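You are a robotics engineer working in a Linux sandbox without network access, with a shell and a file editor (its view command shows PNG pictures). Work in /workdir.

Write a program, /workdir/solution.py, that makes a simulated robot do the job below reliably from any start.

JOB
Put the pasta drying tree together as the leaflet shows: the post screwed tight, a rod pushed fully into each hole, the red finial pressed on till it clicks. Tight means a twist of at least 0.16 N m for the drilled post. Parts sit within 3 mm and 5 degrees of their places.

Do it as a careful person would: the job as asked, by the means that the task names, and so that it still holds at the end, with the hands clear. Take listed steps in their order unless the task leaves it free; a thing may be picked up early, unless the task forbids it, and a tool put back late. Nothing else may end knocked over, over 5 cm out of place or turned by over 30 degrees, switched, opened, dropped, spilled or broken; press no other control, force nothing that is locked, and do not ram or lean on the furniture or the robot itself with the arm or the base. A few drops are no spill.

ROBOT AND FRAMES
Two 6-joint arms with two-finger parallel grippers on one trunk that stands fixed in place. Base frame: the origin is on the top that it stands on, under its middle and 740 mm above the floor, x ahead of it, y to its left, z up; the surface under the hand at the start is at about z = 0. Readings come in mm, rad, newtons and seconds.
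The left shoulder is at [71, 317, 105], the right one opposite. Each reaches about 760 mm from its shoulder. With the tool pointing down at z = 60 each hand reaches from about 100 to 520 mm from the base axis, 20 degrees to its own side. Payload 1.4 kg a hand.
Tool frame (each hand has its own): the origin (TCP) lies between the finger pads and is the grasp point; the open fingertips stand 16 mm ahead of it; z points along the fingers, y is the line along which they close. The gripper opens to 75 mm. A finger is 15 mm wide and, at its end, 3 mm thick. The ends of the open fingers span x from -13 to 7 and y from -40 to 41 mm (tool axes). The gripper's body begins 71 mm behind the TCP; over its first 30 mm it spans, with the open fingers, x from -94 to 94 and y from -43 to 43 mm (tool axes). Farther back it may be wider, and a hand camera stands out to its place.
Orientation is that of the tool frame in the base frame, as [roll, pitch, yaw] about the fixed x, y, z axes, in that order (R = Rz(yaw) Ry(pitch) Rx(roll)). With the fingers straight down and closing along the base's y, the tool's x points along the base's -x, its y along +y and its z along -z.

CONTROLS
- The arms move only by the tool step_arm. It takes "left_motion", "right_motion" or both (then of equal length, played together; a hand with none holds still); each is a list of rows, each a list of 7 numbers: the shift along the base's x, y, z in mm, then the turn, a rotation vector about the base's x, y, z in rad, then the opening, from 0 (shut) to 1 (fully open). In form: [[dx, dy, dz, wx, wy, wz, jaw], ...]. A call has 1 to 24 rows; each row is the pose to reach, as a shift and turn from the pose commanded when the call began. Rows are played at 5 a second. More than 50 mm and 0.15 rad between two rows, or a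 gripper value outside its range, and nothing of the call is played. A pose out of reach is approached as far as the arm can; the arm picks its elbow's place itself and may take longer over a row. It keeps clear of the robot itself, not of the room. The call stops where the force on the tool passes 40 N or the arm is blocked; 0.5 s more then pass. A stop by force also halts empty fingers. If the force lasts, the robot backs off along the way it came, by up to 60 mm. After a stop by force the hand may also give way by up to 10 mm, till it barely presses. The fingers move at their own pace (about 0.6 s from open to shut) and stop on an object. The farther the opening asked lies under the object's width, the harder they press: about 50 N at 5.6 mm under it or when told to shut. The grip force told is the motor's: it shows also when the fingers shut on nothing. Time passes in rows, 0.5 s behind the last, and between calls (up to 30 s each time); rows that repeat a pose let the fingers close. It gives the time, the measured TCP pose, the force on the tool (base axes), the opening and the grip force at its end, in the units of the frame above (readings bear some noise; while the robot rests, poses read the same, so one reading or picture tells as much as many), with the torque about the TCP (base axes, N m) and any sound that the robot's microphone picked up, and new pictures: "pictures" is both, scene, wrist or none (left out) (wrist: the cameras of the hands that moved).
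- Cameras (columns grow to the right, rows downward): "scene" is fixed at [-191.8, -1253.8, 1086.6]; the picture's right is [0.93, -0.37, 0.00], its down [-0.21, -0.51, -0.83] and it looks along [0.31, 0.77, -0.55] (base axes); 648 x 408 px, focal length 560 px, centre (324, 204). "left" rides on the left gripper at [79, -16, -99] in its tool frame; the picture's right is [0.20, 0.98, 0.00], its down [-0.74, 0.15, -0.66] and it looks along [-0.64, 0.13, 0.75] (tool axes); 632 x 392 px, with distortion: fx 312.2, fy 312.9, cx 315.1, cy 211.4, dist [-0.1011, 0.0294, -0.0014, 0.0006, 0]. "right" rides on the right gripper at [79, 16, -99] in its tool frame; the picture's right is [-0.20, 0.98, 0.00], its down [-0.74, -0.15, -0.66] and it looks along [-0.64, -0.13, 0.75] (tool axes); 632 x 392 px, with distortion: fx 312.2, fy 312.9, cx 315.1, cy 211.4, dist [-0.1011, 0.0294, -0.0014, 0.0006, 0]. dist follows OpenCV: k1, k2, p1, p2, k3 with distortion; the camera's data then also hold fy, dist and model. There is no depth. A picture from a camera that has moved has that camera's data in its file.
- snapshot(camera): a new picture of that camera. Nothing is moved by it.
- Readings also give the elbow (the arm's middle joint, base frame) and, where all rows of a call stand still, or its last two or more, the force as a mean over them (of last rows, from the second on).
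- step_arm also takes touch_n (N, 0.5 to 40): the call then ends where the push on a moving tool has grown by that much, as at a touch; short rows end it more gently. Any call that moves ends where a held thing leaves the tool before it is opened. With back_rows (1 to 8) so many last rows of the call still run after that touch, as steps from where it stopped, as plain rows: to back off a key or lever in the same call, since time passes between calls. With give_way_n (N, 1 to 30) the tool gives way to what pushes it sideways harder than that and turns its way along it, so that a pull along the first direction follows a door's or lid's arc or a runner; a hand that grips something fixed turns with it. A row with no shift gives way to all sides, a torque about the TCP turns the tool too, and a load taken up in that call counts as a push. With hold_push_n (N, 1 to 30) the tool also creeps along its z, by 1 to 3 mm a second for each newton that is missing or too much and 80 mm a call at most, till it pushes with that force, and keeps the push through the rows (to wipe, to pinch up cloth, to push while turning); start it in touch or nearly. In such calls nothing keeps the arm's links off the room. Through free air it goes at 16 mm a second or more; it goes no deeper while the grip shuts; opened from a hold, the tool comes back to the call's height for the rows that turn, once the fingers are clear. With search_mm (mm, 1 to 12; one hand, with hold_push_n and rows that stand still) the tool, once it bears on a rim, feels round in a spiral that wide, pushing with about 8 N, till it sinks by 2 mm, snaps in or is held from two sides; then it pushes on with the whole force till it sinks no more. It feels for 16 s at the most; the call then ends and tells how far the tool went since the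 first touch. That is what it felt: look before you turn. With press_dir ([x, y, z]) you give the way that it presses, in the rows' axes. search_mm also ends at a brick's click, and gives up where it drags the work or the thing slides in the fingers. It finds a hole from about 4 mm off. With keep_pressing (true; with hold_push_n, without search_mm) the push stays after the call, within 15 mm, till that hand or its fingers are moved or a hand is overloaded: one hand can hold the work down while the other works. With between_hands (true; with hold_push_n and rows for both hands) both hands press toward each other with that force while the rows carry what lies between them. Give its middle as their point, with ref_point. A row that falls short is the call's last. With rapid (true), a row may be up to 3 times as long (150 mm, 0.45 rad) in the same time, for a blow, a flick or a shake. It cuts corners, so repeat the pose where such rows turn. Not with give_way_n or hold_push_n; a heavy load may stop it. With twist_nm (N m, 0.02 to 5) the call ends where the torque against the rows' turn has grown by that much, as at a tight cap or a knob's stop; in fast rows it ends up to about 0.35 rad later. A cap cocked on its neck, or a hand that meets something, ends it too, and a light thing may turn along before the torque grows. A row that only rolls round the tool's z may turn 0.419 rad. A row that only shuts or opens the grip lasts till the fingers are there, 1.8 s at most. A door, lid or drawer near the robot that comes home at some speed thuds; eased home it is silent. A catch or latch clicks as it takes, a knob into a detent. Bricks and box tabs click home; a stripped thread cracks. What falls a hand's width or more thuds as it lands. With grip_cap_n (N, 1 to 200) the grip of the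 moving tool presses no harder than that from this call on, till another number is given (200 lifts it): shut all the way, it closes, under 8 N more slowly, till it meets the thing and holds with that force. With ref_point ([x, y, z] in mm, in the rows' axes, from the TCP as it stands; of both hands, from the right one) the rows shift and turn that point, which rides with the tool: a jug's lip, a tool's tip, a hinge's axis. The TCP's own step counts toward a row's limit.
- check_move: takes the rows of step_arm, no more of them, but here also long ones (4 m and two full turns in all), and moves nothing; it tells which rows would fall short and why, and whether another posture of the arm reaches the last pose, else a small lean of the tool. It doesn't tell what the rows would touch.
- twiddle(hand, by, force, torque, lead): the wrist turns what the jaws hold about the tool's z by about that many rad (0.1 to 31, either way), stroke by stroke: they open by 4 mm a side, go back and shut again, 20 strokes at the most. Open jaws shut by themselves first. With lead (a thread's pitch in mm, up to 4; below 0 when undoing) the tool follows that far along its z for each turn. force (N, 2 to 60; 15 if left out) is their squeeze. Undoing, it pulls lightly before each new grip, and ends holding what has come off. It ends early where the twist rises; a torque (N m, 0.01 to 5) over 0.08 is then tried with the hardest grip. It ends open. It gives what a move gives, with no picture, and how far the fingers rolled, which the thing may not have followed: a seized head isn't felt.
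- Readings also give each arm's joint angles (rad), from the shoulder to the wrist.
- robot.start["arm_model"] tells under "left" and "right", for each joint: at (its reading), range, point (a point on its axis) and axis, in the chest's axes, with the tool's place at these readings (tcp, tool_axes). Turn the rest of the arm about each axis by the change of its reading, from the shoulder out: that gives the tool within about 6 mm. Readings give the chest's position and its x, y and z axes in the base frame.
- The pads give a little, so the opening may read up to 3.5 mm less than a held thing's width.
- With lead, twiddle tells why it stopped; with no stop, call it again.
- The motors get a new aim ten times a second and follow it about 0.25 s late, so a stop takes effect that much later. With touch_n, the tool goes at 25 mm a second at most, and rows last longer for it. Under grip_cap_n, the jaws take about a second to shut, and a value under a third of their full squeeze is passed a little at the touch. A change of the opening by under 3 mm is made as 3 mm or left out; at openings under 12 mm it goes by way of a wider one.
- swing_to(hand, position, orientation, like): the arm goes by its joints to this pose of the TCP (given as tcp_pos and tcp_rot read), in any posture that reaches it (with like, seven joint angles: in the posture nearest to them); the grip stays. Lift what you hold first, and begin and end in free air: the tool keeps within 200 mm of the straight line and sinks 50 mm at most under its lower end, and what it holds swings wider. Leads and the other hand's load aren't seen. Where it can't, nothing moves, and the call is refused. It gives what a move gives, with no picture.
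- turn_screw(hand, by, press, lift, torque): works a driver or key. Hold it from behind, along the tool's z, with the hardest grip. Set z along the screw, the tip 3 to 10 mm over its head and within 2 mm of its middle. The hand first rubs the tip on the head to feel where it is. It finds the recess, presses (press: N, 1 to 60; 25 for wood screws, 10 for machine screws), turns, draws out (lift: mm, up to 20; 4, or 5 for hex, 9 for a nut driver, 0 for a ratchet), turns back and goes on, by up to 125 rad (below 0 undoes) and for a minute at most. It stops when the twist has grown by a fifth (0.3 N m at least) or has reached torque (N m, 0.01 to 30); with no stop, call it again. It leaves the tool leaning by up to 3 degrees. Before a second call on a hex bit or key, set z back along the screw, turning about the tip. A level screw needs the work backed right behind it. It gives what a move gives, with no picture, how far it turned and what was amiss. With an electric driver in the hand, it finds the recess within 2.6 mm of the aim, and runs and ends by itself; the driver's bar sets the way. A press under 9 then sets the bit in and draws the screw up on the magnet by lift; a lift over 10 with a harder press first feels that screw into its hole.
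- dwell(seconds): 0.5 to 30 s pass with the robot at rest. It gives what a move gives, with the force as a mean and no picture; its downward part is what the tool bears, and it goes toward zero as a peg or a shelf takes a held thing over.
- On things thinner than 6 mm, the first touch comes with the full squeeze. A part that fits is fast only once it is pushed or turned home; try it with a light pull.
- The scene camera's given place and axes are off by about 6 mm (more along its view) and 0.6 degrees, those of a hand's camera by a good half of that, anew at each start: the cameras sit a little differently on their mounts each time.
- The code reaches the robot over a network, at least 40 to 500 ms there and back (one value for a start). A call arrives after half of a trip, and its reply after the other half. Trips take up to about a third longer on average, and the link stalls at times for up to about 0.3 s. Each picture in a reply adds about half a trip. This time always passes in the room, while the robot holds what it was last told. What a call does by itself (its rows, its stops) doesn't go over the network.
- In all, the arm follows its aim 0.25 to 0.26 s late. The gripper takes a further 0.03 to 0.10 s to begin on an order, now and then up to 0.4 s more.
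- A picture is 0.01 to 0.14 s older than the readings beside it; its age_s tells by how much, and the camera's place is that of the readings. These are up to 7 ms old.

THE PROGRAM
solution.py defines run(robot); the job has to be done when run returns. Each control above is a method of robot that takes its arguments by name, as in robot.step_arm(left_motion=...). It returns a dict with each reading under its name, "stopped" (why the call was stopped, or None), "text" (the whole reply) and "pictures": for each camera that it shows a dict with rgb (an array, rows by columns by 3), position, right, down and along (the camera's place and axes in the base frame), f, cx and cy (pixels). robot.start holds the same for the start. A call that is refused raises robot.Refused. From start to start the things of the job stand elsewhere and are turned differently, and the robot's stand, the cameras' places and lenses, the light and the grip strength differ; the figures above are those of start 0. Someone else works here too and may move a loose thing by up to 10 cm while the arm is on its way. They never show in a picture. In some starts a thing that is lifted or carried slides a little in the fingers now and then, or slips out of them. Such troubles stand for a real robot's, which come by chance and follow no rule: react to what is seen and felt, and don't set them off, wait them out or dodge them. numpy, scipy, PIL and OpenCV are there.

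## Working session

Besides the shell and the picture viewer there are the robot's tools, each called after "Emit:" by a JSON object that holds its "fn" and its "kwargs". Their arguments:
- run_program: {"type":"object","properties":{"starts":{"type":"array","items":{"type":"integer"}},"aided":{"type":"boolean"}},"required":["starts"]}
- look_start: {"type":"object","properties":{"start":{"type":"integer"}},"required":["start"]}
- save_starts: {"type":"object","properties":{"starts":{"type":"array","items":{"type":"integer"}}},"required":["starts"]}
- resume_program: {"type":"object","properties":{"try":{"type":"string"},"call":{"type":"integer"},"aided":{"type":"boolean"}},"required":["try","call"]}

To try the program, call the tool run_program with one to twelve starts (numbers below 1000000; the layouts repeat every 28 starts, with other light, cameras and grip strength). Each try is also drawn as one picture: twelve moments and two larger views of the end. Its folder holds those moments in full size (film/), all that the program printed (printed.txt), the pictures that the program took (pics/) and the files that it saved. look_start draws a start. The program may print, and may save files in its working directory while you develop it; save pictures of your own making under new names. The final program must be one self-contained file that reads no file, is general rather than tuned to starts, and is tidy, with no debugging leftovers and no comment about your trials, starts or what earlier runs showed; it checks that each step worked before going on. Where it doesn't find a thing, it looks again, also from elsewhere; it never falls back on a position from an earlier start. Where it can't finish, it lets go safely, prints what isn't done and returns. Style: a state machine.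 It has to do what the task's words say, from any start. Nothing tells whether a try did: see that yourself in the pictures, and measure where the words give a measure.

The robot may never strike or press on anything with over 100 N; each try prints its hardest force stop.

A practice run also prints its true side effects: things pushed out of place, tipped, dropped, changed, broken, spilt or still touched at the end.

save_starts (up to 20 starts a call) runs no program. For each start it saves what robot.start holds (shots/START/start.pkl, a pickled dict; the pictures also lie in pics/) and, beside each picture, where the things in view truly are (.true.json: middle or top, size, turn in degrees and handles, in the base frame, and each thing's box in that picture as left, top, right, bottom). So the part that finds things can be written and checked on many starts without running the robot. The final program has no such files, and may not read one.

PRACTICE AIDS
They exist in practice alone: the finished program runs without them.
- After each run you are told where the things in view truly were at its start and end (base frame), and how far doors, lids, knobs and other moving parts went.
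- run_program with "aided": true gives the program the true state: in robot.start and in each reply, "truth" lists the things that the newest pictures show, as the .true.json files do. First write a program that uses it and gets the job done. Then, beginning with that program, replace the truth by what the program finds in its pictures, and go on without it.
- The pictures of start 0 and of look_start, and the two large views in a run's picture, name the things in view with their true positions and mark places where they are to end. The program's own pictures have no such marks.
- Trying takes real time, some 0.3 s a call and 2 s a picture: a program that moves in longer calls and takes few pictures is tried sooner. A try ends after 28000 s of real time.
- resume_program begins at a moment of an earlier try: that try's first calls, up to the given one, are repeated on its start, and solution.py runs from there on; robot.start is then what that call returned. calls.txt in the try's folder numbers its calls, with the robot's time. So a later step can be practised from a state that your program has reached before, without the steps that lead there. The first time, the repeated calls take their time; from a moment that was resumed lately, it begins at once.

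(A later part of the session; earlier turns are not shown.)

```bash
cd /workdir; cat src/a_geom.py src/b_model.py
```

```text
import copy
import itertools

import cv2
import numpy as np
from scipy import ndimage
from scipy.sparse.csgraph import dijkstra
from scipy.spatial.distance import cdist
from scipy.spatial.transform import Rotation

# ---------------------------------------------------------------- geometry

EX, EY, EZ = np.eye(3)
DEG = np.pi / 180
norm, inv = np.linalg.norm, np.linalg.inv


def unit(v):
    v = np.asarray(v, float)
    return v / np.maximum(norm(v, axis=-1, keepdims=True), 1e-12)


def rot(v):
    return Rotation.from_rotvec(v).as_matrix()


def rotvec(R):
    return Rotation.from_matrix(R).as_rotvec()


def wrap(a):
    return (a + np.pi) % (2 * np.pi) - np.pi


def heading(v):
    return np.arctan2(v[1], v[0])


def level(a):
    return np.array([np.cos(a), np.sin(a), 0.0])


def angle(a, b):
    return np.arctan2(norm(np.cross(a, b)), np.dot(a, b))


def turn_onto(a, b):
    """The least rotation that takes direction a to direction b."""
    return rot(unit(np.cross(a, b)) * angle(a, b))


def pose(R=None, p=None):
    T = np.eye(4)
    if R is not None:
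        T[:3, :3] = R
    if p is not None:
        T[:3, 3] = p
    return T


def apply(T, p):
    return np.asarray(p, float) @ T[:3, :3].T + T[:3, 3]


def shifted(T, d):
    return pose(p=d) @ T


def turned(T, R, about):
    return pose(R, about - R @ about) @ T


def backed(T, distance):
    return T @ pose(p=-EZ * distance)


def frame_along(z):
    """Right-handed axes whose third one is z; the second points up unless z is steep."""
    z = unit(z)
    x = unit(np.cross(EZ if abs(z[2]) < 0.8 else EY, z))
    return np.column_stack([x, np.cross(z, x), z])


def tool_axes(yaw, pitch, roll=0.0):
    """Tool pointing down, tipped forward by pitch towards the heading yaw."""
    return rot(EZ * yaw) @ rot(-EY * pitch) @ np.diag([-1.0, 1, -1]) @ rot(EZ * roll)


def capsule(a, b, radius):
    return np.r_[a, b, radius].astype(float)


def moved_capsule(T, c):
    return capsule(apply(T, c[:3]), apply(T, c[3:6]), c[6])


def capsule_gaps(points, capsules):
    """Distance of each point from the nearest capsule."""
    gaps = np.full(points.shape[:-1], 1e4)
    for c in capsules:
        d, way = points - c[:3], c[3:6] - c[:3]
        t = np.clip(d @ way / max(way @ way, 1e-9), 0, 1)
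        gaps = np.minimum(gaps, norm(d - t[..., None] * way, axis=-1) - c[6])
    return gaps


def hidden(eye, points, capsules):
    """Which points lie in or behind one of the capsules."""
    capsules = np.reshape(capsules, (-1, 7))
    sight, start, way = points - eye, capsules[:, :3] - eye, capsules[:, 3:6] - capsules[:, :3]
    ss, sa, sw = (sight ** 2).sum(-1, keepdims=True), sight @ start.T, sight @ way.T
    aa, aw, ww = (start ** 2).sum(1), (start * way).sum(1), (way ** 2).sum(1) + 1e-9
    t = np.clip((sa * sw - aw * ss) / (ss * ww - sw ** 2 + 1e-9), 0, 1)
    s = np.clip((sa + t * sw) / ss, 0, 1)
    t = np.clip((s * sw - aw) / ww, 0, 1)
    return (s * s * ss + aa + t * t * ww + 2 * (t * aw - s * sa - s * t * sw) < capsules[:, 6] ** 2).any(-1)


# -------------------------------------------------------------- kinematics

HANDS = ("left", "right")
OTHER = {"left": "right", "right": "left"}
SIDE = {"left": 1.0, "right": -1.0}
ARM_BASE = {h: np.array([60.0, 300.0 * SIDE[h], 105.0]) for h in HANDS}
JOINT_AXIS = (2, 1, 1, 1, 2, 0)
LINKS = np.array([[20, 0, 0], [0, 0, 264], [245, 0, 60], [74, 0, 0], [0, 0, 0], [166.3, 0, -44]])
TOOL_ZERO = np.array([[0.0, 0, 1], [0, 1, 0], [-1, 0, 0]])
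Q_LOW = np.array([-2.55, -1.535, -1.535, -1.535, -1.535, -2.059])
Q_HIGH = np.array([2.55, 2.059, 1.483, 1.535, 1.535, 2.059])


def chain(hand, q):
    """Joint origins (n, 7, 3) and link axes (n, 7, 3, 3); the last ones are the tool's."""
    q = np.atleast_2d(q)
    n = len(q)
    points, frames = np.empty((n, 7, 3)), np.empty((n, 7, 3, 3))
    points[:, 0] = ARM_BASE[hand]
    R = np.eye(3)
    cos, sin = np.cos(q), np.sin(q)
    for j, k in enumerate(JOINT_AXIS):
        a, b = (k + 1) % 3, (k + 2) % 3
        step = np.zeros((n, 3, 3))
        step[:, k, k] = 1
        step[:, a, a] = step[:, b, b] = cos[:, j]
        step[:, b, a], step[:, a, b] = sin[:, j], -sin[:, j]
        R = R @ step
        frames[:, j] = R
        points[:, j + 1] = points[:, j] + R @ LINKS[j]
    frames[:, 6] = R @ TOOL_ZERO
    return points, frames


def fk(hand, q):
    points, frames = chain(hand, q)
    return pose(frames[0, 6], points[0, 6])


def ik(hand, T):
    """Joint angles for a tool pose, whatever the joint limits; None if it is too far."""
    w = apply(T, [-44, 0, -166.3]) - ARM_BASE[hand]
    q1 = heading(w)
    c, s = np.cos(q1), np.sin(q1)
    M = np.array([[c, s, 0], [-s, c, 0], [0, 0, 1]]) @ T[:3, :3] @ TOOL_ZERO.T
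    pitch = np.arctan2(-M[2, 0], M[0, 0])
    q5 = np.arcsin(np.clip(M[1, 0], -1, 1))
    q6 = np.arctan2(-M[1, 2], M[1, 1])
    x = np.hypot(w[0], w[1]) - 20 - 74 * np.cos(pitch)
    z = w[2] + 74 * np.sin(pitch)
    upper, fore = 264.0, np.hypot(245, 60)
    bend = (x * x + z * z - upper ** 2 - fore ** 2) / (2 * upper * fore)
    if abs(bend) > 0.985:
        return None
    bend = np.arccos(bend)
    q2 = np.arctan2(x, z) - np.arctan2(fore * np.sin(bend), upper + fore * np.cos(bend))
    q3 = bend - np.arctan2(245, 60)
    return np.array([q1, q2, q3, wrap(pitch - q2 - q3), q5, q6])


def slack(q):
    """How far the nearest joint is from its end."""
    return -1.0 if q is None else float(min((q - Q_LOW).min(), (Q_HIGH - q).min()))


def joints_read(hand, reply):
    a, s = reply[hand + "_joint angles"], SIDE[hand]
    return np.array([-s * a[0], a[1], a[3] - np.pi / 2, a[4], s * (a[5] - np.pi / 2), -s * a[6]])


def jacobian(hand, q):
    points, frames = chain(hand, q)
    axes = np.array([frames[0, j, :, k] for j, k in enumerate(JOINT_AXIS)])
    return np.vstack([np.cross(axes, points[0, 6] - points[0, :6]).T, axes.T])


def pose_read(hand, reply):
    return pose(Rotation.from_euler("xyz", reply[hand + "_tcp_rot"]).as_matrix(), reply[hand + "_tcp_pos"])


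# ------------------------------------------------- where an arm truly stands

OPEN = 75.0
MOUNT = {"left": pose(rot([-0.5998, -0.4877, 1.3038]), [78.8, -16.4, -98.4]),
         "right": pose(rot([-0.5153, -0.6322, 1.6899]), [79.1, 16.1, -99.5])}
STIFFNESS = np.array([80.0, 80, 80, 10, 10, 10])
STICTION = np.array([4.3, 2.8, 2.5, 3.0, 5.0, 7.0]) / 1000
STICTION_PER_NM = np.array([1.6, 1.6, 1.6, 7.0, 10.0, 10.0]) / 1000
FLEX = np.array([0.7, 0.7, 0.8, 5.7, 9.8, 9.8]) / 1000
BACKLASH = np.array([3.0, 0, 0, 0.9, 1.8, 0.8]) / 1000
FINGERTIP = np.array([5.5, 39.2, 16.0])


def joint_torques(hand, q, force, point):
    """Joint torques in N m of a force that acts at a point given in tool axes."""
    arm = fk(hand, q)[:3, :3] @ np.asarray(point, float)
    return jacobian(hand, q).T @ np.r_[force, np.cross(arm, force)] / 1000


def own_weight(hand, q):
    P, F = (a[0] for a in chain(hand, q))
    masses = [((P[1] + P[2]) / 2, 1.2), ((P[2] + P[3]) / 2, 0.85), (0.3 * P[3] + 0.7 * P[4], 0.46),
              (P[4] + 35 * F[4][:, 0], 0.35), (P[4] + 80 * F[5][:, 0], 0.5)]
    places, weights = np.array([p for p, _ in masses]), np.array([m for _, m in masses]) * 9.81e-3
    torque = np.zeros(6)
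    for j in range(1, 6):
        x, y, _ = weights[j - 1:] @ (places[j - 1:] - P[j])
        torque[j] = F[j][:, JOINT_AXIS[j]] @ [-y, x, 0]
    return torque


def stiction(hand, q, load):
    """How far each joint trails its command, which grows with the torque on it."""
    return STICTION + STICTION_PER_NM * abs(own_weight(hand, q) + load)


class ArmModel:
    """Maps the motors' readings to the true joint angles and the true camera pose."""

    def __init__(self, hand):
        self.hand = hand
        self.offset = np.zeros(6)
        self.mount = MOUNT[hand].copy()

    def error(self, q, way, load=0.0):
        """True less read angles; way is each joint's last direction, load the outer torque on it."""
        torque = own_weight(self.hand, q) + load
        leaning = np.tanh(torque / [0.5, 0.3, 0.3, 0.05, 0.05, 0.05])
        return self.offset + FLEX * torque + BACKLASH * (leaning - way * (1 - abs(leaning))) - 0.0004 * way


# ------------------------------------------------------------------ pictures

FINGER_HULL = np.array([[6, 0, 17], [6, 3, 17], [-8, 0, 17], [-8, 3, 17], [-68, 0, -62], [-60, 22, -62],
                        [-26, 0, -72], [-26, 28, -72], [-15, 31, -56], [-14, 0, -52]], float)
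RAIL_HULL = np.array([[x, y, z] for x in (-68, -22) for y in (-72, 72) for z in (-57, -100)], float)


def finger_hulls(width):
    return [(FINGER_HULL + [0, width / 2, 0]) * [1, s, 1] for s in (-1, 1)] + [RAIL_HULL]


class View:
    """A picture together with the pose of its camera."""

    def __init__(self, picture, camera):
        self.rgb = np.ascontiguousarray(picture["rgb"])
        self.colour = self.rgb.astype(np.float32)
        self.dist = np.array(picture.get("dist", np.zeros(5)), float)
        scale = 1.003 if "dist" in picture else 1.0
        self.f = np.array([picture["f"], picture.get("fy", picture["f"])]) * scale
        self.centre = np.array([picture["cx"], picture["cy"]]) - 0.5
        self.clear = np.ones(self.rgb.shape[:2], np.uint8)
        self.screens, self.doubt = [], 0.5
        self.place(camera)

    def place(self, camera):
        self.camera, self.eye = camera, camera[:3, 3]

    def project(self, points):
        """Pixels of points; those out of the field of view land far outside the picture."""
        p = (np.asarray(points, float) - self.eye) @ self.camera[:3, :3]
        z = np.maximum(p[..., 2], 1.0)
        x, y = p[..., 0] / z, p[..., 1] / z
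        r2 = np.minimum(x * x + y * y, 2.5)
        k1, k2, p1, p2 = self.dist[:4]
        radial, near = 1 + k1 * r2 + k2 * r2 * r2, r2 < 2.5
        u = x * radial + near * (2 * p1 * x * y + p2 * (r2 + 2 * x * x))
        v = y * radial + near * (p1 * (r2 + 2 * y * y) + 2 * p2 * x * y)
        return np.clip(np.stack([u, v], -1) * self.f + self.centre, -8000, 8000)

    def flat(self, uv):
        K = np.array([[self.f[0], 0, self.centre[0]], [0, self.f[1], self.centre[1]], [0, 0, 1]])
        uv = np.asarray(uv, float)
        return cv2.undistortPoints(uv.reshape(-1, 1, 2), K, self.dist).reshape(uv.shape)

    def rays(self, uv):
        xy = self.flat(uv)
        return unit(np.concatenate([xy, np.ones_like(xy[..., :1])], -1) @ self.camera[:3, :3].T)

    def on_plane(self, uv, z):
        d = self.rays(uv)
        return self.eye + d * (z - self.eye[2]) / np.minimum(d[..., 2:], -1e-3)

    def sample(self, uv, image=None):
        image = self.colour if image is None else image
        flat = np.asarray(uv, np.float32).reshape(-1, 2)
        grid = np.zeros((-(-len(flat) // 1000) * 1000 + 1000, 2), np.float32)
        grid[:len(flat)] = flat
        out = cv2.remap(image, grid.reshape(-1, 1000, 2), None, cv2.INTER_LINEAR)
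        return out.reshape(len(grid), -1)[:len(flat)].reshape(uv.shape[:-1] + image.shape[2:])

    def sees(self, uv):
        h, w = self.clear.shape
        u, v = np.round(uv[..., 0]).astype(int), np.round(uv[..., 1]).astype(int)
        inside = (u > 0) & (u < w - 1) & (v > 0) & (v < h - 1)
        return inside & (self.clear[v * inside, u * inside] > 0)

    def hide(self, points, margin=3):
        """Leaves out the part of the picture that a convex body covers."""
        hull = cv2.convexHull(self.project(points).astype(np.int32))
        cv2.fillConvexPoly(self.clear, hull, 0)
        cv2.polylines(self.clear, [hull], True, 0, 2 * margin)


def picture_pose(picture):
    axes = np.column_stack([picture[k] for k in ("right", "down", "along")])
    return pose(Rotation.from_matrix(axes).as_matrix(), picture["position"])


def motor_angles(hand, reply):
    """The motors' angles, averaged over the two readings that tell them."""
    q, other = joints_read(hand, reply), ik(hand, pose_read(hand, reply))
    return q if other is None or abs(other - q).max() > 0.01 else (q + other) / 2


# ---------------------------------------------------------- self-calibration

def feature_tracks(views):
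    """Spots of the room seen in several views: arrays of view index, spot index and flat pixel."""
    sift = cv2.SIFT_create(900, contrastThreshold=0.015)
    spots, marks = [], []
    for view in views:
        keys, mark = sift.detectAndCompute(cv2.cvtColor(view.rgb, cv2.COLOR_RGB2GRAY), view.clear)
        if mark is None:
            keys, mark = [cv2.KeyPoint(0, 0, 1)], np.ones((1, 128), np.float32)
        spots.append(view.flat(np.array([k.pt for k in keys]) - 0.25))
        marks.append(np.sqrt(mark / mark.sum(1, keepdims=True)))
    groups = {}
    for a, A in enumerate(views):
        for b, B in enumerate(views[:a]):
            if A.camera[:3, 2] @ B.camera[:3, 2] < 0.3:
                continue
            alike = marks[a] @ marks[b].T
            i, j = np.arange(len(alike)), alike.argmax(1)
            best, mutual = alike[i, j], alike.argmax(0)[j] == i
            alike[i, j] = 0
            ra = unit(np.c_[spots[a][i], np.ones(len(i))] @ A.camera[:3, :3].T)
            rb = unit(np.c_[spots[b][j], np.ones(len(i))] @ B.camera[:3, :3].T)
            keep = mutual & (1 - best < 0.6 * (1 - alike.max(1))) & (abs(np.cross(ra, rb) @ unit(A.eye - B.eye)) < 0.2)
            i, j = i[keep], j[keep]
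            if len(i) < 13:
                continue
            inliers = cv2.findEssentialMat(spots[a][i], spots[b][j], np.eye(3), cv2.RANSAC, 0.99, 0.004, 200)[1]
            if inliers is None or inliers.sum() < 12:
                continue
            for x, y in zip(i[inliers[:, 0] > 0], j[inliers[:, 0] > 0]):
                merged = groups.get((a, x), frozenset([(a, x)])) | groups.get((b, y), frozenset([(b, y)]))
                groups.update(dict.fromkeys(merged, merged))
    tracks = sorted(sorted(t) for t in set(groups.values()) if len(t) == len({a for a, _ in t}))
    return (np.array([a for t in tracks for a, _ in t], int), np.array([k for k, t in enumerate(tracks) for _ in t], int),
            np.array([spots[a][i] for t in tracks for a, i in t]).reshape(-1, 2))


def fingertip_pixels(views, mount):
    """The two open fingertips, which stay sharp and dark in the mean of many pictures."""
    mean = cv2.resize(np.mean([v.colour.mean(2) for v in views], 0), None, fx=4, fy=4, interpolation=cv2.INTER_CUBIC)
    view, tips = views[0], []
    tool = view.camera @ inv(mount)
    for side in (-1, 1):
        tip, root = view.project(apply(tool, np.array([FINGERTIP, FINGERTIP + [-14, 2, -18]]) * [1, side, 1])) * 4 + 1.5
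        way = unit(tip - root)
        corner = (tip - 160).astype(int)
        patch = mean[corner[1]:corner[1] + 320, corner[0]:corner[0] + 320]
        parts, count = ndimage.label(patch < (np.percentile(patch, 2) + np.percentile(patch, 60)) / 2)
        if not count:
            return None
        v, u = np.nonzero(parts == 1 + np.bincount(parts.ravel())[1:].argmax())
        dark = np.c_[u, v] + corner
        ahead = dark @ way
        end = dark[ahead > ahead.max() - 10]
        tips.append((end.mean(0) + way * (ahead.max() - (end @ way).mean()) - 1.5) / 4)
    return np.array(tips)


def skew(v):
    z = np.zeros(len(v))
    return np.stack([z, -v[:, 2], v[:, 1], v[:, 2], z, -v[:, 0], -v[:, 1], v[:, 0], z], 1).reshape(-1, 3, 3)


def rough_points(cameras, seen, spot, flat):
    rays = unit(np.einsum("nij,nj->ni", cameras[seen, :3, :3], np.c_[flat, np.ones(len(flat))]))
    eyes, first = cameras[seen, :3, 3], np.unique(spot, return_index=True)[1]
    options = eyes[first] + np.geomspace(120, 5000, 60)[:, None, None] * rays[first]
    miss = [np.bincount(spot, norm(unit(p[spot] - eyes) - rays, axis=1)) for p in options]
    return options[np.argmin(miss, 0), np.arange(len(first))]


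def calibrate(models, shots):
    """Bundle adjustment of joint offsets and camera mounts over shots of (hand, angles, way, view).

    Returns the number of well-fitting sightings for each hand, and the spots whose place is sure."""
    views, n = [s[3] for s in shots], len(shots)
    seen, spot, flat = feature_tracks(views)
    owner = np.array([HANDS.index(s[0]) for s in shots])
    if len(seen) < 100:
        return np.zeros(2), np.zeros((0, 3))
    tips = {}
    for hand in HANDS:
        own = [s[3] for s in shots if s[0] == hand]
        pixels = fingertip_pixels(own, models[hand].mount)
        if pixels is not None:
            tips[hand] = own[0].flat(pixels)
    spread = np.r_[np.tile([0.03, 0.015, 0.015, 0.05, 0.03, 0.05, 3, 3, 6, 0.0035, 0.0035, 0.003], 2),
                   np.tile([0.45, 0.45, 0.45, 0.0012, 0.0012, 0.0015], n)]
    x, f, rows = np.zeros(len(spread)), 312.0, np.arange(len(seen))
    for step, tolerance in enumerate([30] * 3 + [10] * 3 + [4] * 3 + [2] * 4 + [0.7] * 8):
        cameras, spreading = np.zeros((n, 4, 4)), np.c_[np.zeros((6 * n, 24)), np.eye(6 * n)]
        for k, hand in enumerate(HANDS):
            models[hand].offset = x[12 * k:12 * k + 6].copy()
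            models[hand].mount = MOUNT[hand] @ pose(rot(x[12 * k + 9:12 * k + 12]), x[12 * k + 6:12 * k + 9])
        for i, (hand, q, way, _) in enumerate(shots):
            q = q + models[hand].error(q, way)
            tool, J, own = fk(hand, q), jacobian(hand, q), x[24 + 6 * i:30 + 6 * i]
            C = tool @ models[hand].mount
            J[:3] += np.cross(J[3:].T, C[:3, 3] - tool[:3, 3]).T
            spreading[6 * i:6 * i + 6, 12 * owner[i]:12 * owner[i] + 12] = np.c_[J, np.kron(np.eye(2), C[:3, :3])]
            cameras[i] = pose(rot(own[3:]) @ C[:3, :3], C[:3, 3] + own[:3])
        if step in (0, 3, 6, 9):
            points = rough_points(cameras, seen, spot, flat)
        R, sight = cameras[seen, :3, :3], points[spot] - cameras[seen, :3, 3]
        p = np.einsum("nji,nj->ni", R, sight)
        z = np.maximum(p[:, 2:], 30)
        miss = (p[:, :2] / z - flat) * f
        weight = (p[:, 2] > 30) / np.sqrt(1 + (miss ** 2).sum(1) / tolerance ** 2) / max(0.5, tolerance / 3)
        D = np.concatenate([np.eye(2) / z[:, None], (-p[:, :2] / z ** 2)[..., None]], 2) * f * weight[:, None, None]
        Jp = D @ R.transpose(0, 2, 1)
        Jc = np.concatenate([-Jp, Jp @ skew(sight)], 2)
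        r = (miss * weight[:, None])[..., None]
        Hp = np.eye(3) * (30 / norm(points - [200, 0, 250], axis=1) ** 2)[:, None, None]
        Hc, W = np.zeros((n, 6, n, 6)), np.zeros((len(points), n, 6, 3))
        gp, gc = np.zeros((len(points), 3, 1)), np.zeros((n, 6, 1))
        np.add.at(Hp, spot, Jp.transpose(0, 2, 1) @ Jp)
        np.add.at(gp, spot, Jp.transpose(0, 2, 1) @ r)
        np.add.at(gc, seen, Jc.transpose(0, 2, 1) @ r)
        np.add.at(Hc.transpose(0, 2, 1, 3), (seen, seen), Jc.transpose(0, 2, 1) @ Jc)
        W[spot[rows], seen[rows]] = Jc.transpose(0, 2, 1) @ Jp
        W, Hp = W.reshape(len(points), 6 * n, 3), np.linalg.inv(Hp)
        Y = W @ Hp
        H = Hc.reshape(6 * n, 6 * n) - np.tensordot(Y, W, ([0, 2], [0, 2]))
        g = gc.ravel() - (Y @ gp).sum(0)[:, 0]
        H, g = spreading.T @ H @ spreading + np.diag(spread ** -2.0), spreading.T @ g + x / spread ** 2
        for hand, seen_at in tips.items():
            part = slice(12 * HANDS.index(hand) + 6, 12 * HANDS.index(hand) + 12)
            for side, target in zip((-1, 1), seen_at):
                t = apply(inv(models[hand].mount), FINGERTIP * [1, side, 1])
                off = (t[:2] / t[2] - target) * f
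                J = f / t[2] * np.c_[np.eye(2), -t[:2] / t[2]] @ np.c_[-np.eye(3), skew(t[None])[0]]
                trust = 1 / 0.5 ** 2 / (1 + off @ off / (3 * tolerance) ** 2)
                H[part, part] += trust * J.T @ J
                g[part] += trust * J.T @ off
        dx = -np.linalg.solve(H, g)
        x += dx
        points = points - (Hp @ (gp + W.transpose(0, 2, 1) @ (spreading @ dx)[:, None]))[..., 0]
    for view, C in zip(views, cameras):
        view.place(C)
    good = norm(miss, axis=1) < 1
    sure = (np.bincount(spot, good) > 2 * np.bincount(spot, ~good)) & (np.trace(Hp, axis1=1, axis2=2) < 8 ** 2)
    return np.bincount(owner[seen[good]], minlength=2), points[sure]
```

```bash
cd /workdir; cat src/c_motion.py src/d_survey.py
```

```text
# -------------------------------------------------------- keeping arms clear

def body_spheres():
    """Spheres round an arm's links as rows of link, centre in the link's axes, radius."""
    rows = [(1, 0, 0, z, 48) for z in (60, 110, 160, 210, 264)]
    rows += [(2, x, 0, 60, 44) for x in (10, 60, 110, 160, 205, 245)]
    rows += [(3, 35, 0, 10, 44), (3, 74, 0, 62, 44), (3, 74, 0, 0, 42), (5, 40, 0, 0, 38)]
    rows += [(6, -44, y, -82, 29) for y in (-25, 0, 25)]
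    rows += [(6, x, y, -82, 13) for x in (-83, -5) for y in (-31, -10, 10, 31)]
    rows += [(6, x, 0, z, r) for x, z, r in ((0, -118, 11), (20, -116, 12), (40, -113, 14), (60, -110, 16))]
    return np.array(rows, float)


BODY = body_spheres()
FINGER = np.array([[3, 2, 13, 4], [-6, 2, 13, 4], [-1, 3, 4, 5], [-12, 3, 4, 5], [-8, 6, -8, 8], [-20, 6, -8, 8],
                   [-14, 9, -24, 11], [-29, 9, -24, 11], [-19, 13, -41, 15], [-40, 11, -40, 14],
                   [-27, 17, -58, 18], [-52, 15, -62, 19]], float)
CAMERA_BALL = np.array([84.0, 16, -105, 22])
FOREARM_MIDDLE, FIRST_TOOL_BALL, FIRST_FINGER_BALL = 8, 15, len(BODY) + 1


def arm_spheres(hand, q, width, held=()):
    """Centres (n, m, 3) and radii (m) of the spheres round an arm and what it holds."""
    fingers = [(FINGER + [0, width / 2, 0, 0]) * [1, s, 1, 1] for s in (-1, 1)]
    extra = np.vstack([CAMERA_BALL * [1, -SIDE[hand], 1, 1], *fingers, np.reshape(held, (-1, 4))])
    balls = np.vstack([BODY, np.c_[np.full(len(extra), 6), extra]])
    link = balls[:, 0].astype(int)
    points, frames = chain(hand, q)
    return points[:, link] + np.einsum("nmij,mj->nmi", frames[:, link], balls[:, 1:4]), balls[:, 4]


def beads(c):
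    """Spheres along a capsule."""
    count = int(norm(c[3:6] - c[:3]) / (1.5 * c[6])) + 2
    return np.c_[np.linspace(c[:3], c[3:6], count), np.full(count, c[6] + 1)]


FIXTURES = [capsule([-10, 0, 0], [-10, 0, 900], 35), capsule([-10, 0, 0], [-10, 0, 40], 65)] + \
           [capsule(ARM_BASE[h] * [1, 1, 0], ARM_BASE[h], 62) for h in HANDS]


# -------------------------------------------------------------------- motion

class Trouble(Exception):
    """A step did not work out."""


class Arm:
    def __init__(self, hand, reply):
        self.hand, self.model = hand, ArmModel(hand)
        self.command = pose_read(hand, reply)
        self.jaw = float(np.clip(reply[hand + "_grip_width"], 0, OPEN))
        self.weight, self.weight_at, self.held = 0.0, np.zeros(3), np.zeros((0, 4))
        self.read(reply, True)

    def load(self, q):
        return joint_torques(self.hand, q, -EZ * self.weight, self.weight_at)

    def read(self, reply, free):
        """Takes in a reply; in free air, a lag well beyond the friction means the command lies elsewhere."""
        self.motors = motor_angles(self.hand, reply)
        self.width = reply[self.hand + "_grip_width"]
        load = self.load(self.motors)
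        rest = self.motors - load / STIFFNESS
        self.aim = ik(self.hand, self.command)
        if self.aim is None:
            self.aim, self.command = rest, fk(self.hand, rest)
        lag = self.aim - rest
        band = stiction(self.hand, self.motors, load if free else load - lag * STIFFNESS)
        if free:
            self.aim = rest + np.clip(lag, -band - 0.012, band + 0.012)
            self.command = fk(self.hand, self.aim)
        self.way = np.clip(lag / band, -1, 1)
        self.strain = np.zeros(6) if free else (self.way * band - lag) * STIFFNESS
        self.q = self.motors + self.model.error(self.motors, self.way, load + self.strain)
        self.pose = fk(self.hand, self.q)

    def aim_for(self, q, way, push=None):
        """The motor command that brings the joints to the true angles q when they arrive going this way.

        push is a force for the tool to exert there, and the point in tool axes at which it does."""
        load = self.load(q) - (0 if push is None else joint_torques(self.hand, q, *push))
        return q - self.model.error(q, way, load) - load / STIFFNESS + stiction(self.hand, q, load) * way

    def exerted(self, point):
        """The force that the tool exerts, if it all acts at this point."""
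        J = np.array([joint_torques(self.hand, self.q, e, point) for e in np.eye(3)]).T / np.sqrt(STIFFNESS)[:, None]
        return -np.linalg.lstsq(J, self.strain / np.sqrt(STIFFNESS), rcond=None)[0]


def paced(hand, aims, pace):
    """Resamples a path of motor commands into rows that keep within a row's limits."""
    fine = np.vstack([np.linspace(a, b, 8, endpoint=False) for a, b in zip(aims, aims[1:])] + [aims[-1:]])
    points, frames = chain(hand, fine)
    turns = Rotation.from_matrix(frames[1:, 6] @ frames[:-1, 6].transpose(0, 2, 1)).magnitude()
    cost = np.max([norm(np.diff(points[:, 6], axis=0), axis=1) / 42, turns / 0.135,
                   abs(np.diff(fine, axis=0)).max(1) / 0.2], 0) / pace
    total = np.r_[0, np.cumsum(cost + 1e-9)]
    steps = np.ones(int(total[-1]) + 1) if total[-1] < 1 else np.r_[0.5, np.ones(int(total[-1])), 0.5]
    marks = np.cumsum(steps) / steps.sum() * total[-1]
    return np.column_stack([np.interp(marks, total, fine[:, j]) for j in range(6)])


class Rig:
    """Both arms and their cameras, in true poses."""

    def __init__(self, robot):
        self.robot = robot
        self.arms = {h: Arm(h, robot.start) for h in HANDS}
        self.touching = set()
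        self.reply = robot.start

    def take(self, reply):
        self.reply = reply
        for hand, arm in self.arms.items():
            arm.read(reply, hand not in self.touching)

    def play(self, aims, jaws=None, rest=1, **options):
        """Plays rows of motor commands for one or both hands; returns why it stopped early, or None."""
        count = max(len(rows) for rows in aims.values()) + rest
        poses, openings = {}, {}
        for hand, rows in aims.items():
            poses[hand] = [fk(hand, rows[min(i, len(rows) - 1)]) for i in range(count)]
            wanted = np.atleast_1d((jaws or {}).get(hand, self.arms[hand].jaw))
            openings[hand] = [float(wanted[min(i, len(wanted) - 1)]) for i in range(count)]
        for part in np.array_split(np.arange(count), -(-count // 24)):
            motions = {}
            for hand in aims:
                start = self.arms[hand].command
                motions[hand + "_motion"] = [
                    np.r_[poses[hand][i][:3, 3] - start[:3, 3], rotvec(poses[hand][i][:3, :3] @ start[:3, :3].T),
                          np.clip(openings[hand][i] / OPEN, 0, 1)].tolist() for i in part]
            reply = self.robot.step_arm(**motions, **options)
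            for hand in aims:
                self.arms[hand].command, self.arms[hand].jaw = poses[hand][part[-1]], openings[hand][part[-1]]
                if reply["stopped"]:
                    self.arms[hand].command = pose_read(hand, reply)
            self.take(reply)
            if reply["stopped"] or "out of reach" in reply["text"]:
                return reply["stopped"] or "out of reach"
        return None

    def rows(self, hand, path, pace=1.0, push=None):
        """Rows of motor commands along a path of true joint angles."""
        arm = self.arms[hand]
        aims, way, last = [arm.aim], arm.way, arm.q
        for q in path:
            way = np.clip(way + (q - last) / 0.002, -1, 1)
            aims.append(arm.aim_for(q, way, push))
            last = q
        return paced(hand, np.array(aims), pace)

    def follow(self, hand, path, pace=1.0, jaw=None, push=None, **options):
        return self.play({hand: self.rows(hand, path, pace, push)}, None if jaw is None else {hand: jaw}, **options)

    def settle(self, hand, T, point=(0, 0, 0), within=1.0, tries=4):
        """Corrects the pose until a point of the tool is where T would put it."""
        arm = self.arms[hand]
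        for _ in range(tries):
            if norm(apply(arm.pose, point) - apply(T, point)) < within:
                break
            self.follow(hand, [ik(hand, T)], rest=0)

    def shake_down(self, hand):
        """A dying wiggle leaves the joints in the middle of their friction, which tells where the command lies."""
        arm = self.arms[hand]
        self.touching.add(hand)
        band = stiction(hand, arm.q, arm.load(arm.q)) * [1, 1, -1, 1, -1, 1]
        self.play({hand: arm.aim + np.outer([2.4, -2, 1.7, -1.45, 1.2, -1, 0.8, -0.6, 0], band)})
        arm.command = fk(hand, arm.motors - arm.load(arm.q) / STIFFNESS)
        self.touching.discard(hand)
        self.take(self.reply)

    def set_jaw(self, hand, width):
        self.play({hand: [self.arms[hand].aim]}, {hand: width}, rest=2)
        return self.arms[hand].width

    def look(self, hand, margin=3):
        arm = self.arms[hand]
        picture = self.robot.snapshot(camera=hand)["pictures"][hand]
        view = View(picture, arm.pose @ arm.model.mount)
        for hull in finger_hulls(arm.width):
            view.hide(apply(arm.pose, hull), margin)
        return view


# ------------------------------------------------------------ the first look

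HOME = np.array([0, -0.2, -0.2, 1.35, 0, 0])
SURVEY = {
    "left": np.array([
        [0.77, 0.0, -0.53, 1.34, -0.22, 1.58], [0.62, 0.12, -0.02, 1.33, 0.49, 1.77],
        [0.03, -0.61, 0.26, 1.29, 0.68, 1.72], [-0.66, -0.57, 0.61, 1.19, 0.91, 1.65],
        [-0.85, -0.18, 0.85, 0.11, 1.03, 1.81], [-0.51, 0.26, 0.09, 0.9, 1.11, 1.21],
        [-0.54, 0.61, -1.08, 0.81, 0.6, 1.76], [-0.46, -0.42, 0.3, 1.28, -0.04, 1.25],
        [-0.91, -0.58, 0.71, 0.9, -0.01, -1.24], [-0.67, -0.41, -0.01, 1.17, 0.19, -1.62],
        [1.39, -0.01, -0.07, 1.25, -0.81, -1.82], [0.81, -0.56, 0.44, 1.27, -1.11, -1.1],
        [0.35, -0.29, -0.1, 1.41, -0.6, -1.18], [-0.1, 0.41, -0.12, 1.07, -1.06, -1.08],
        [0.41, 0.82, -1.06, 1.36, -1.11, -0.44], [1.01, -0.29, 0.24, 1.37, -0.51, 0.48]]),
    "right": np.array([
        [-0.99, -0.11, -0.12, 1.22, 0.27, -1.56], [-0.65, -0.65, -0.16, 1.34, -0.02, -1.69],
        [0.05, -0.47, 0.17, 1.35, -0.72, -1.64], [0.5, -0.01, 0.48, 0.56, -1.14, -1.8],
        [0.96, -0.33, 0.4, 1.16, -0.82, -1.64], [1.06, -0.22, -0.12, 1.37, -0.5, -1.28],
        [0.36, 0.49, -0.78, 1.34, 0.13, -1.73], [0.86, -0.69, 0.13, 1.3, 0.32, 1.25],
        [0.39, -0.25, -0.12, 1.41, 0.12, 1.26], [0.52, -0.67, 0.25, 1.37, -0.3, 1.54],
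        [-0.41, 0.41, -0.56, 1.33, 1.07, 1.84], [0.29, -0.42, 0.94, 0.26, 1.08, 1.48],
        [-0.23, -0.6, 0.86, 0.61, 1.04, 1.53], [-0.52, -0.65, 0.83, 1.09, 1.09, 1.1],
        [-0.98, -0.46, 0.76, 1.11, 0.87, 0.36], [-0.95, 0.07, 0.04, 1.13, 0.97, 0.05]]),
}


def survey(rig):
    """Takes both hand cameras through varied postures over the table; returns the shots."""
    shots = []
    for stop in [dict.fromkeys(HANDS, HOME)] + [dict(zip(HANDS, qs)) for qs in zip(*SURVEY.values())] + \
            [dict.fromkeys(HANDS, HOME)]:
        rig.play({h: rig.rows(h, np.linspace(rig.arms[h].q, stop[h], 6)[1:]) for h in HANDS})
        shots += [(h, arm.motors, arm.way, rig.look(h, 12)) for h, arm in rig.arms.items()]
    return shots
```

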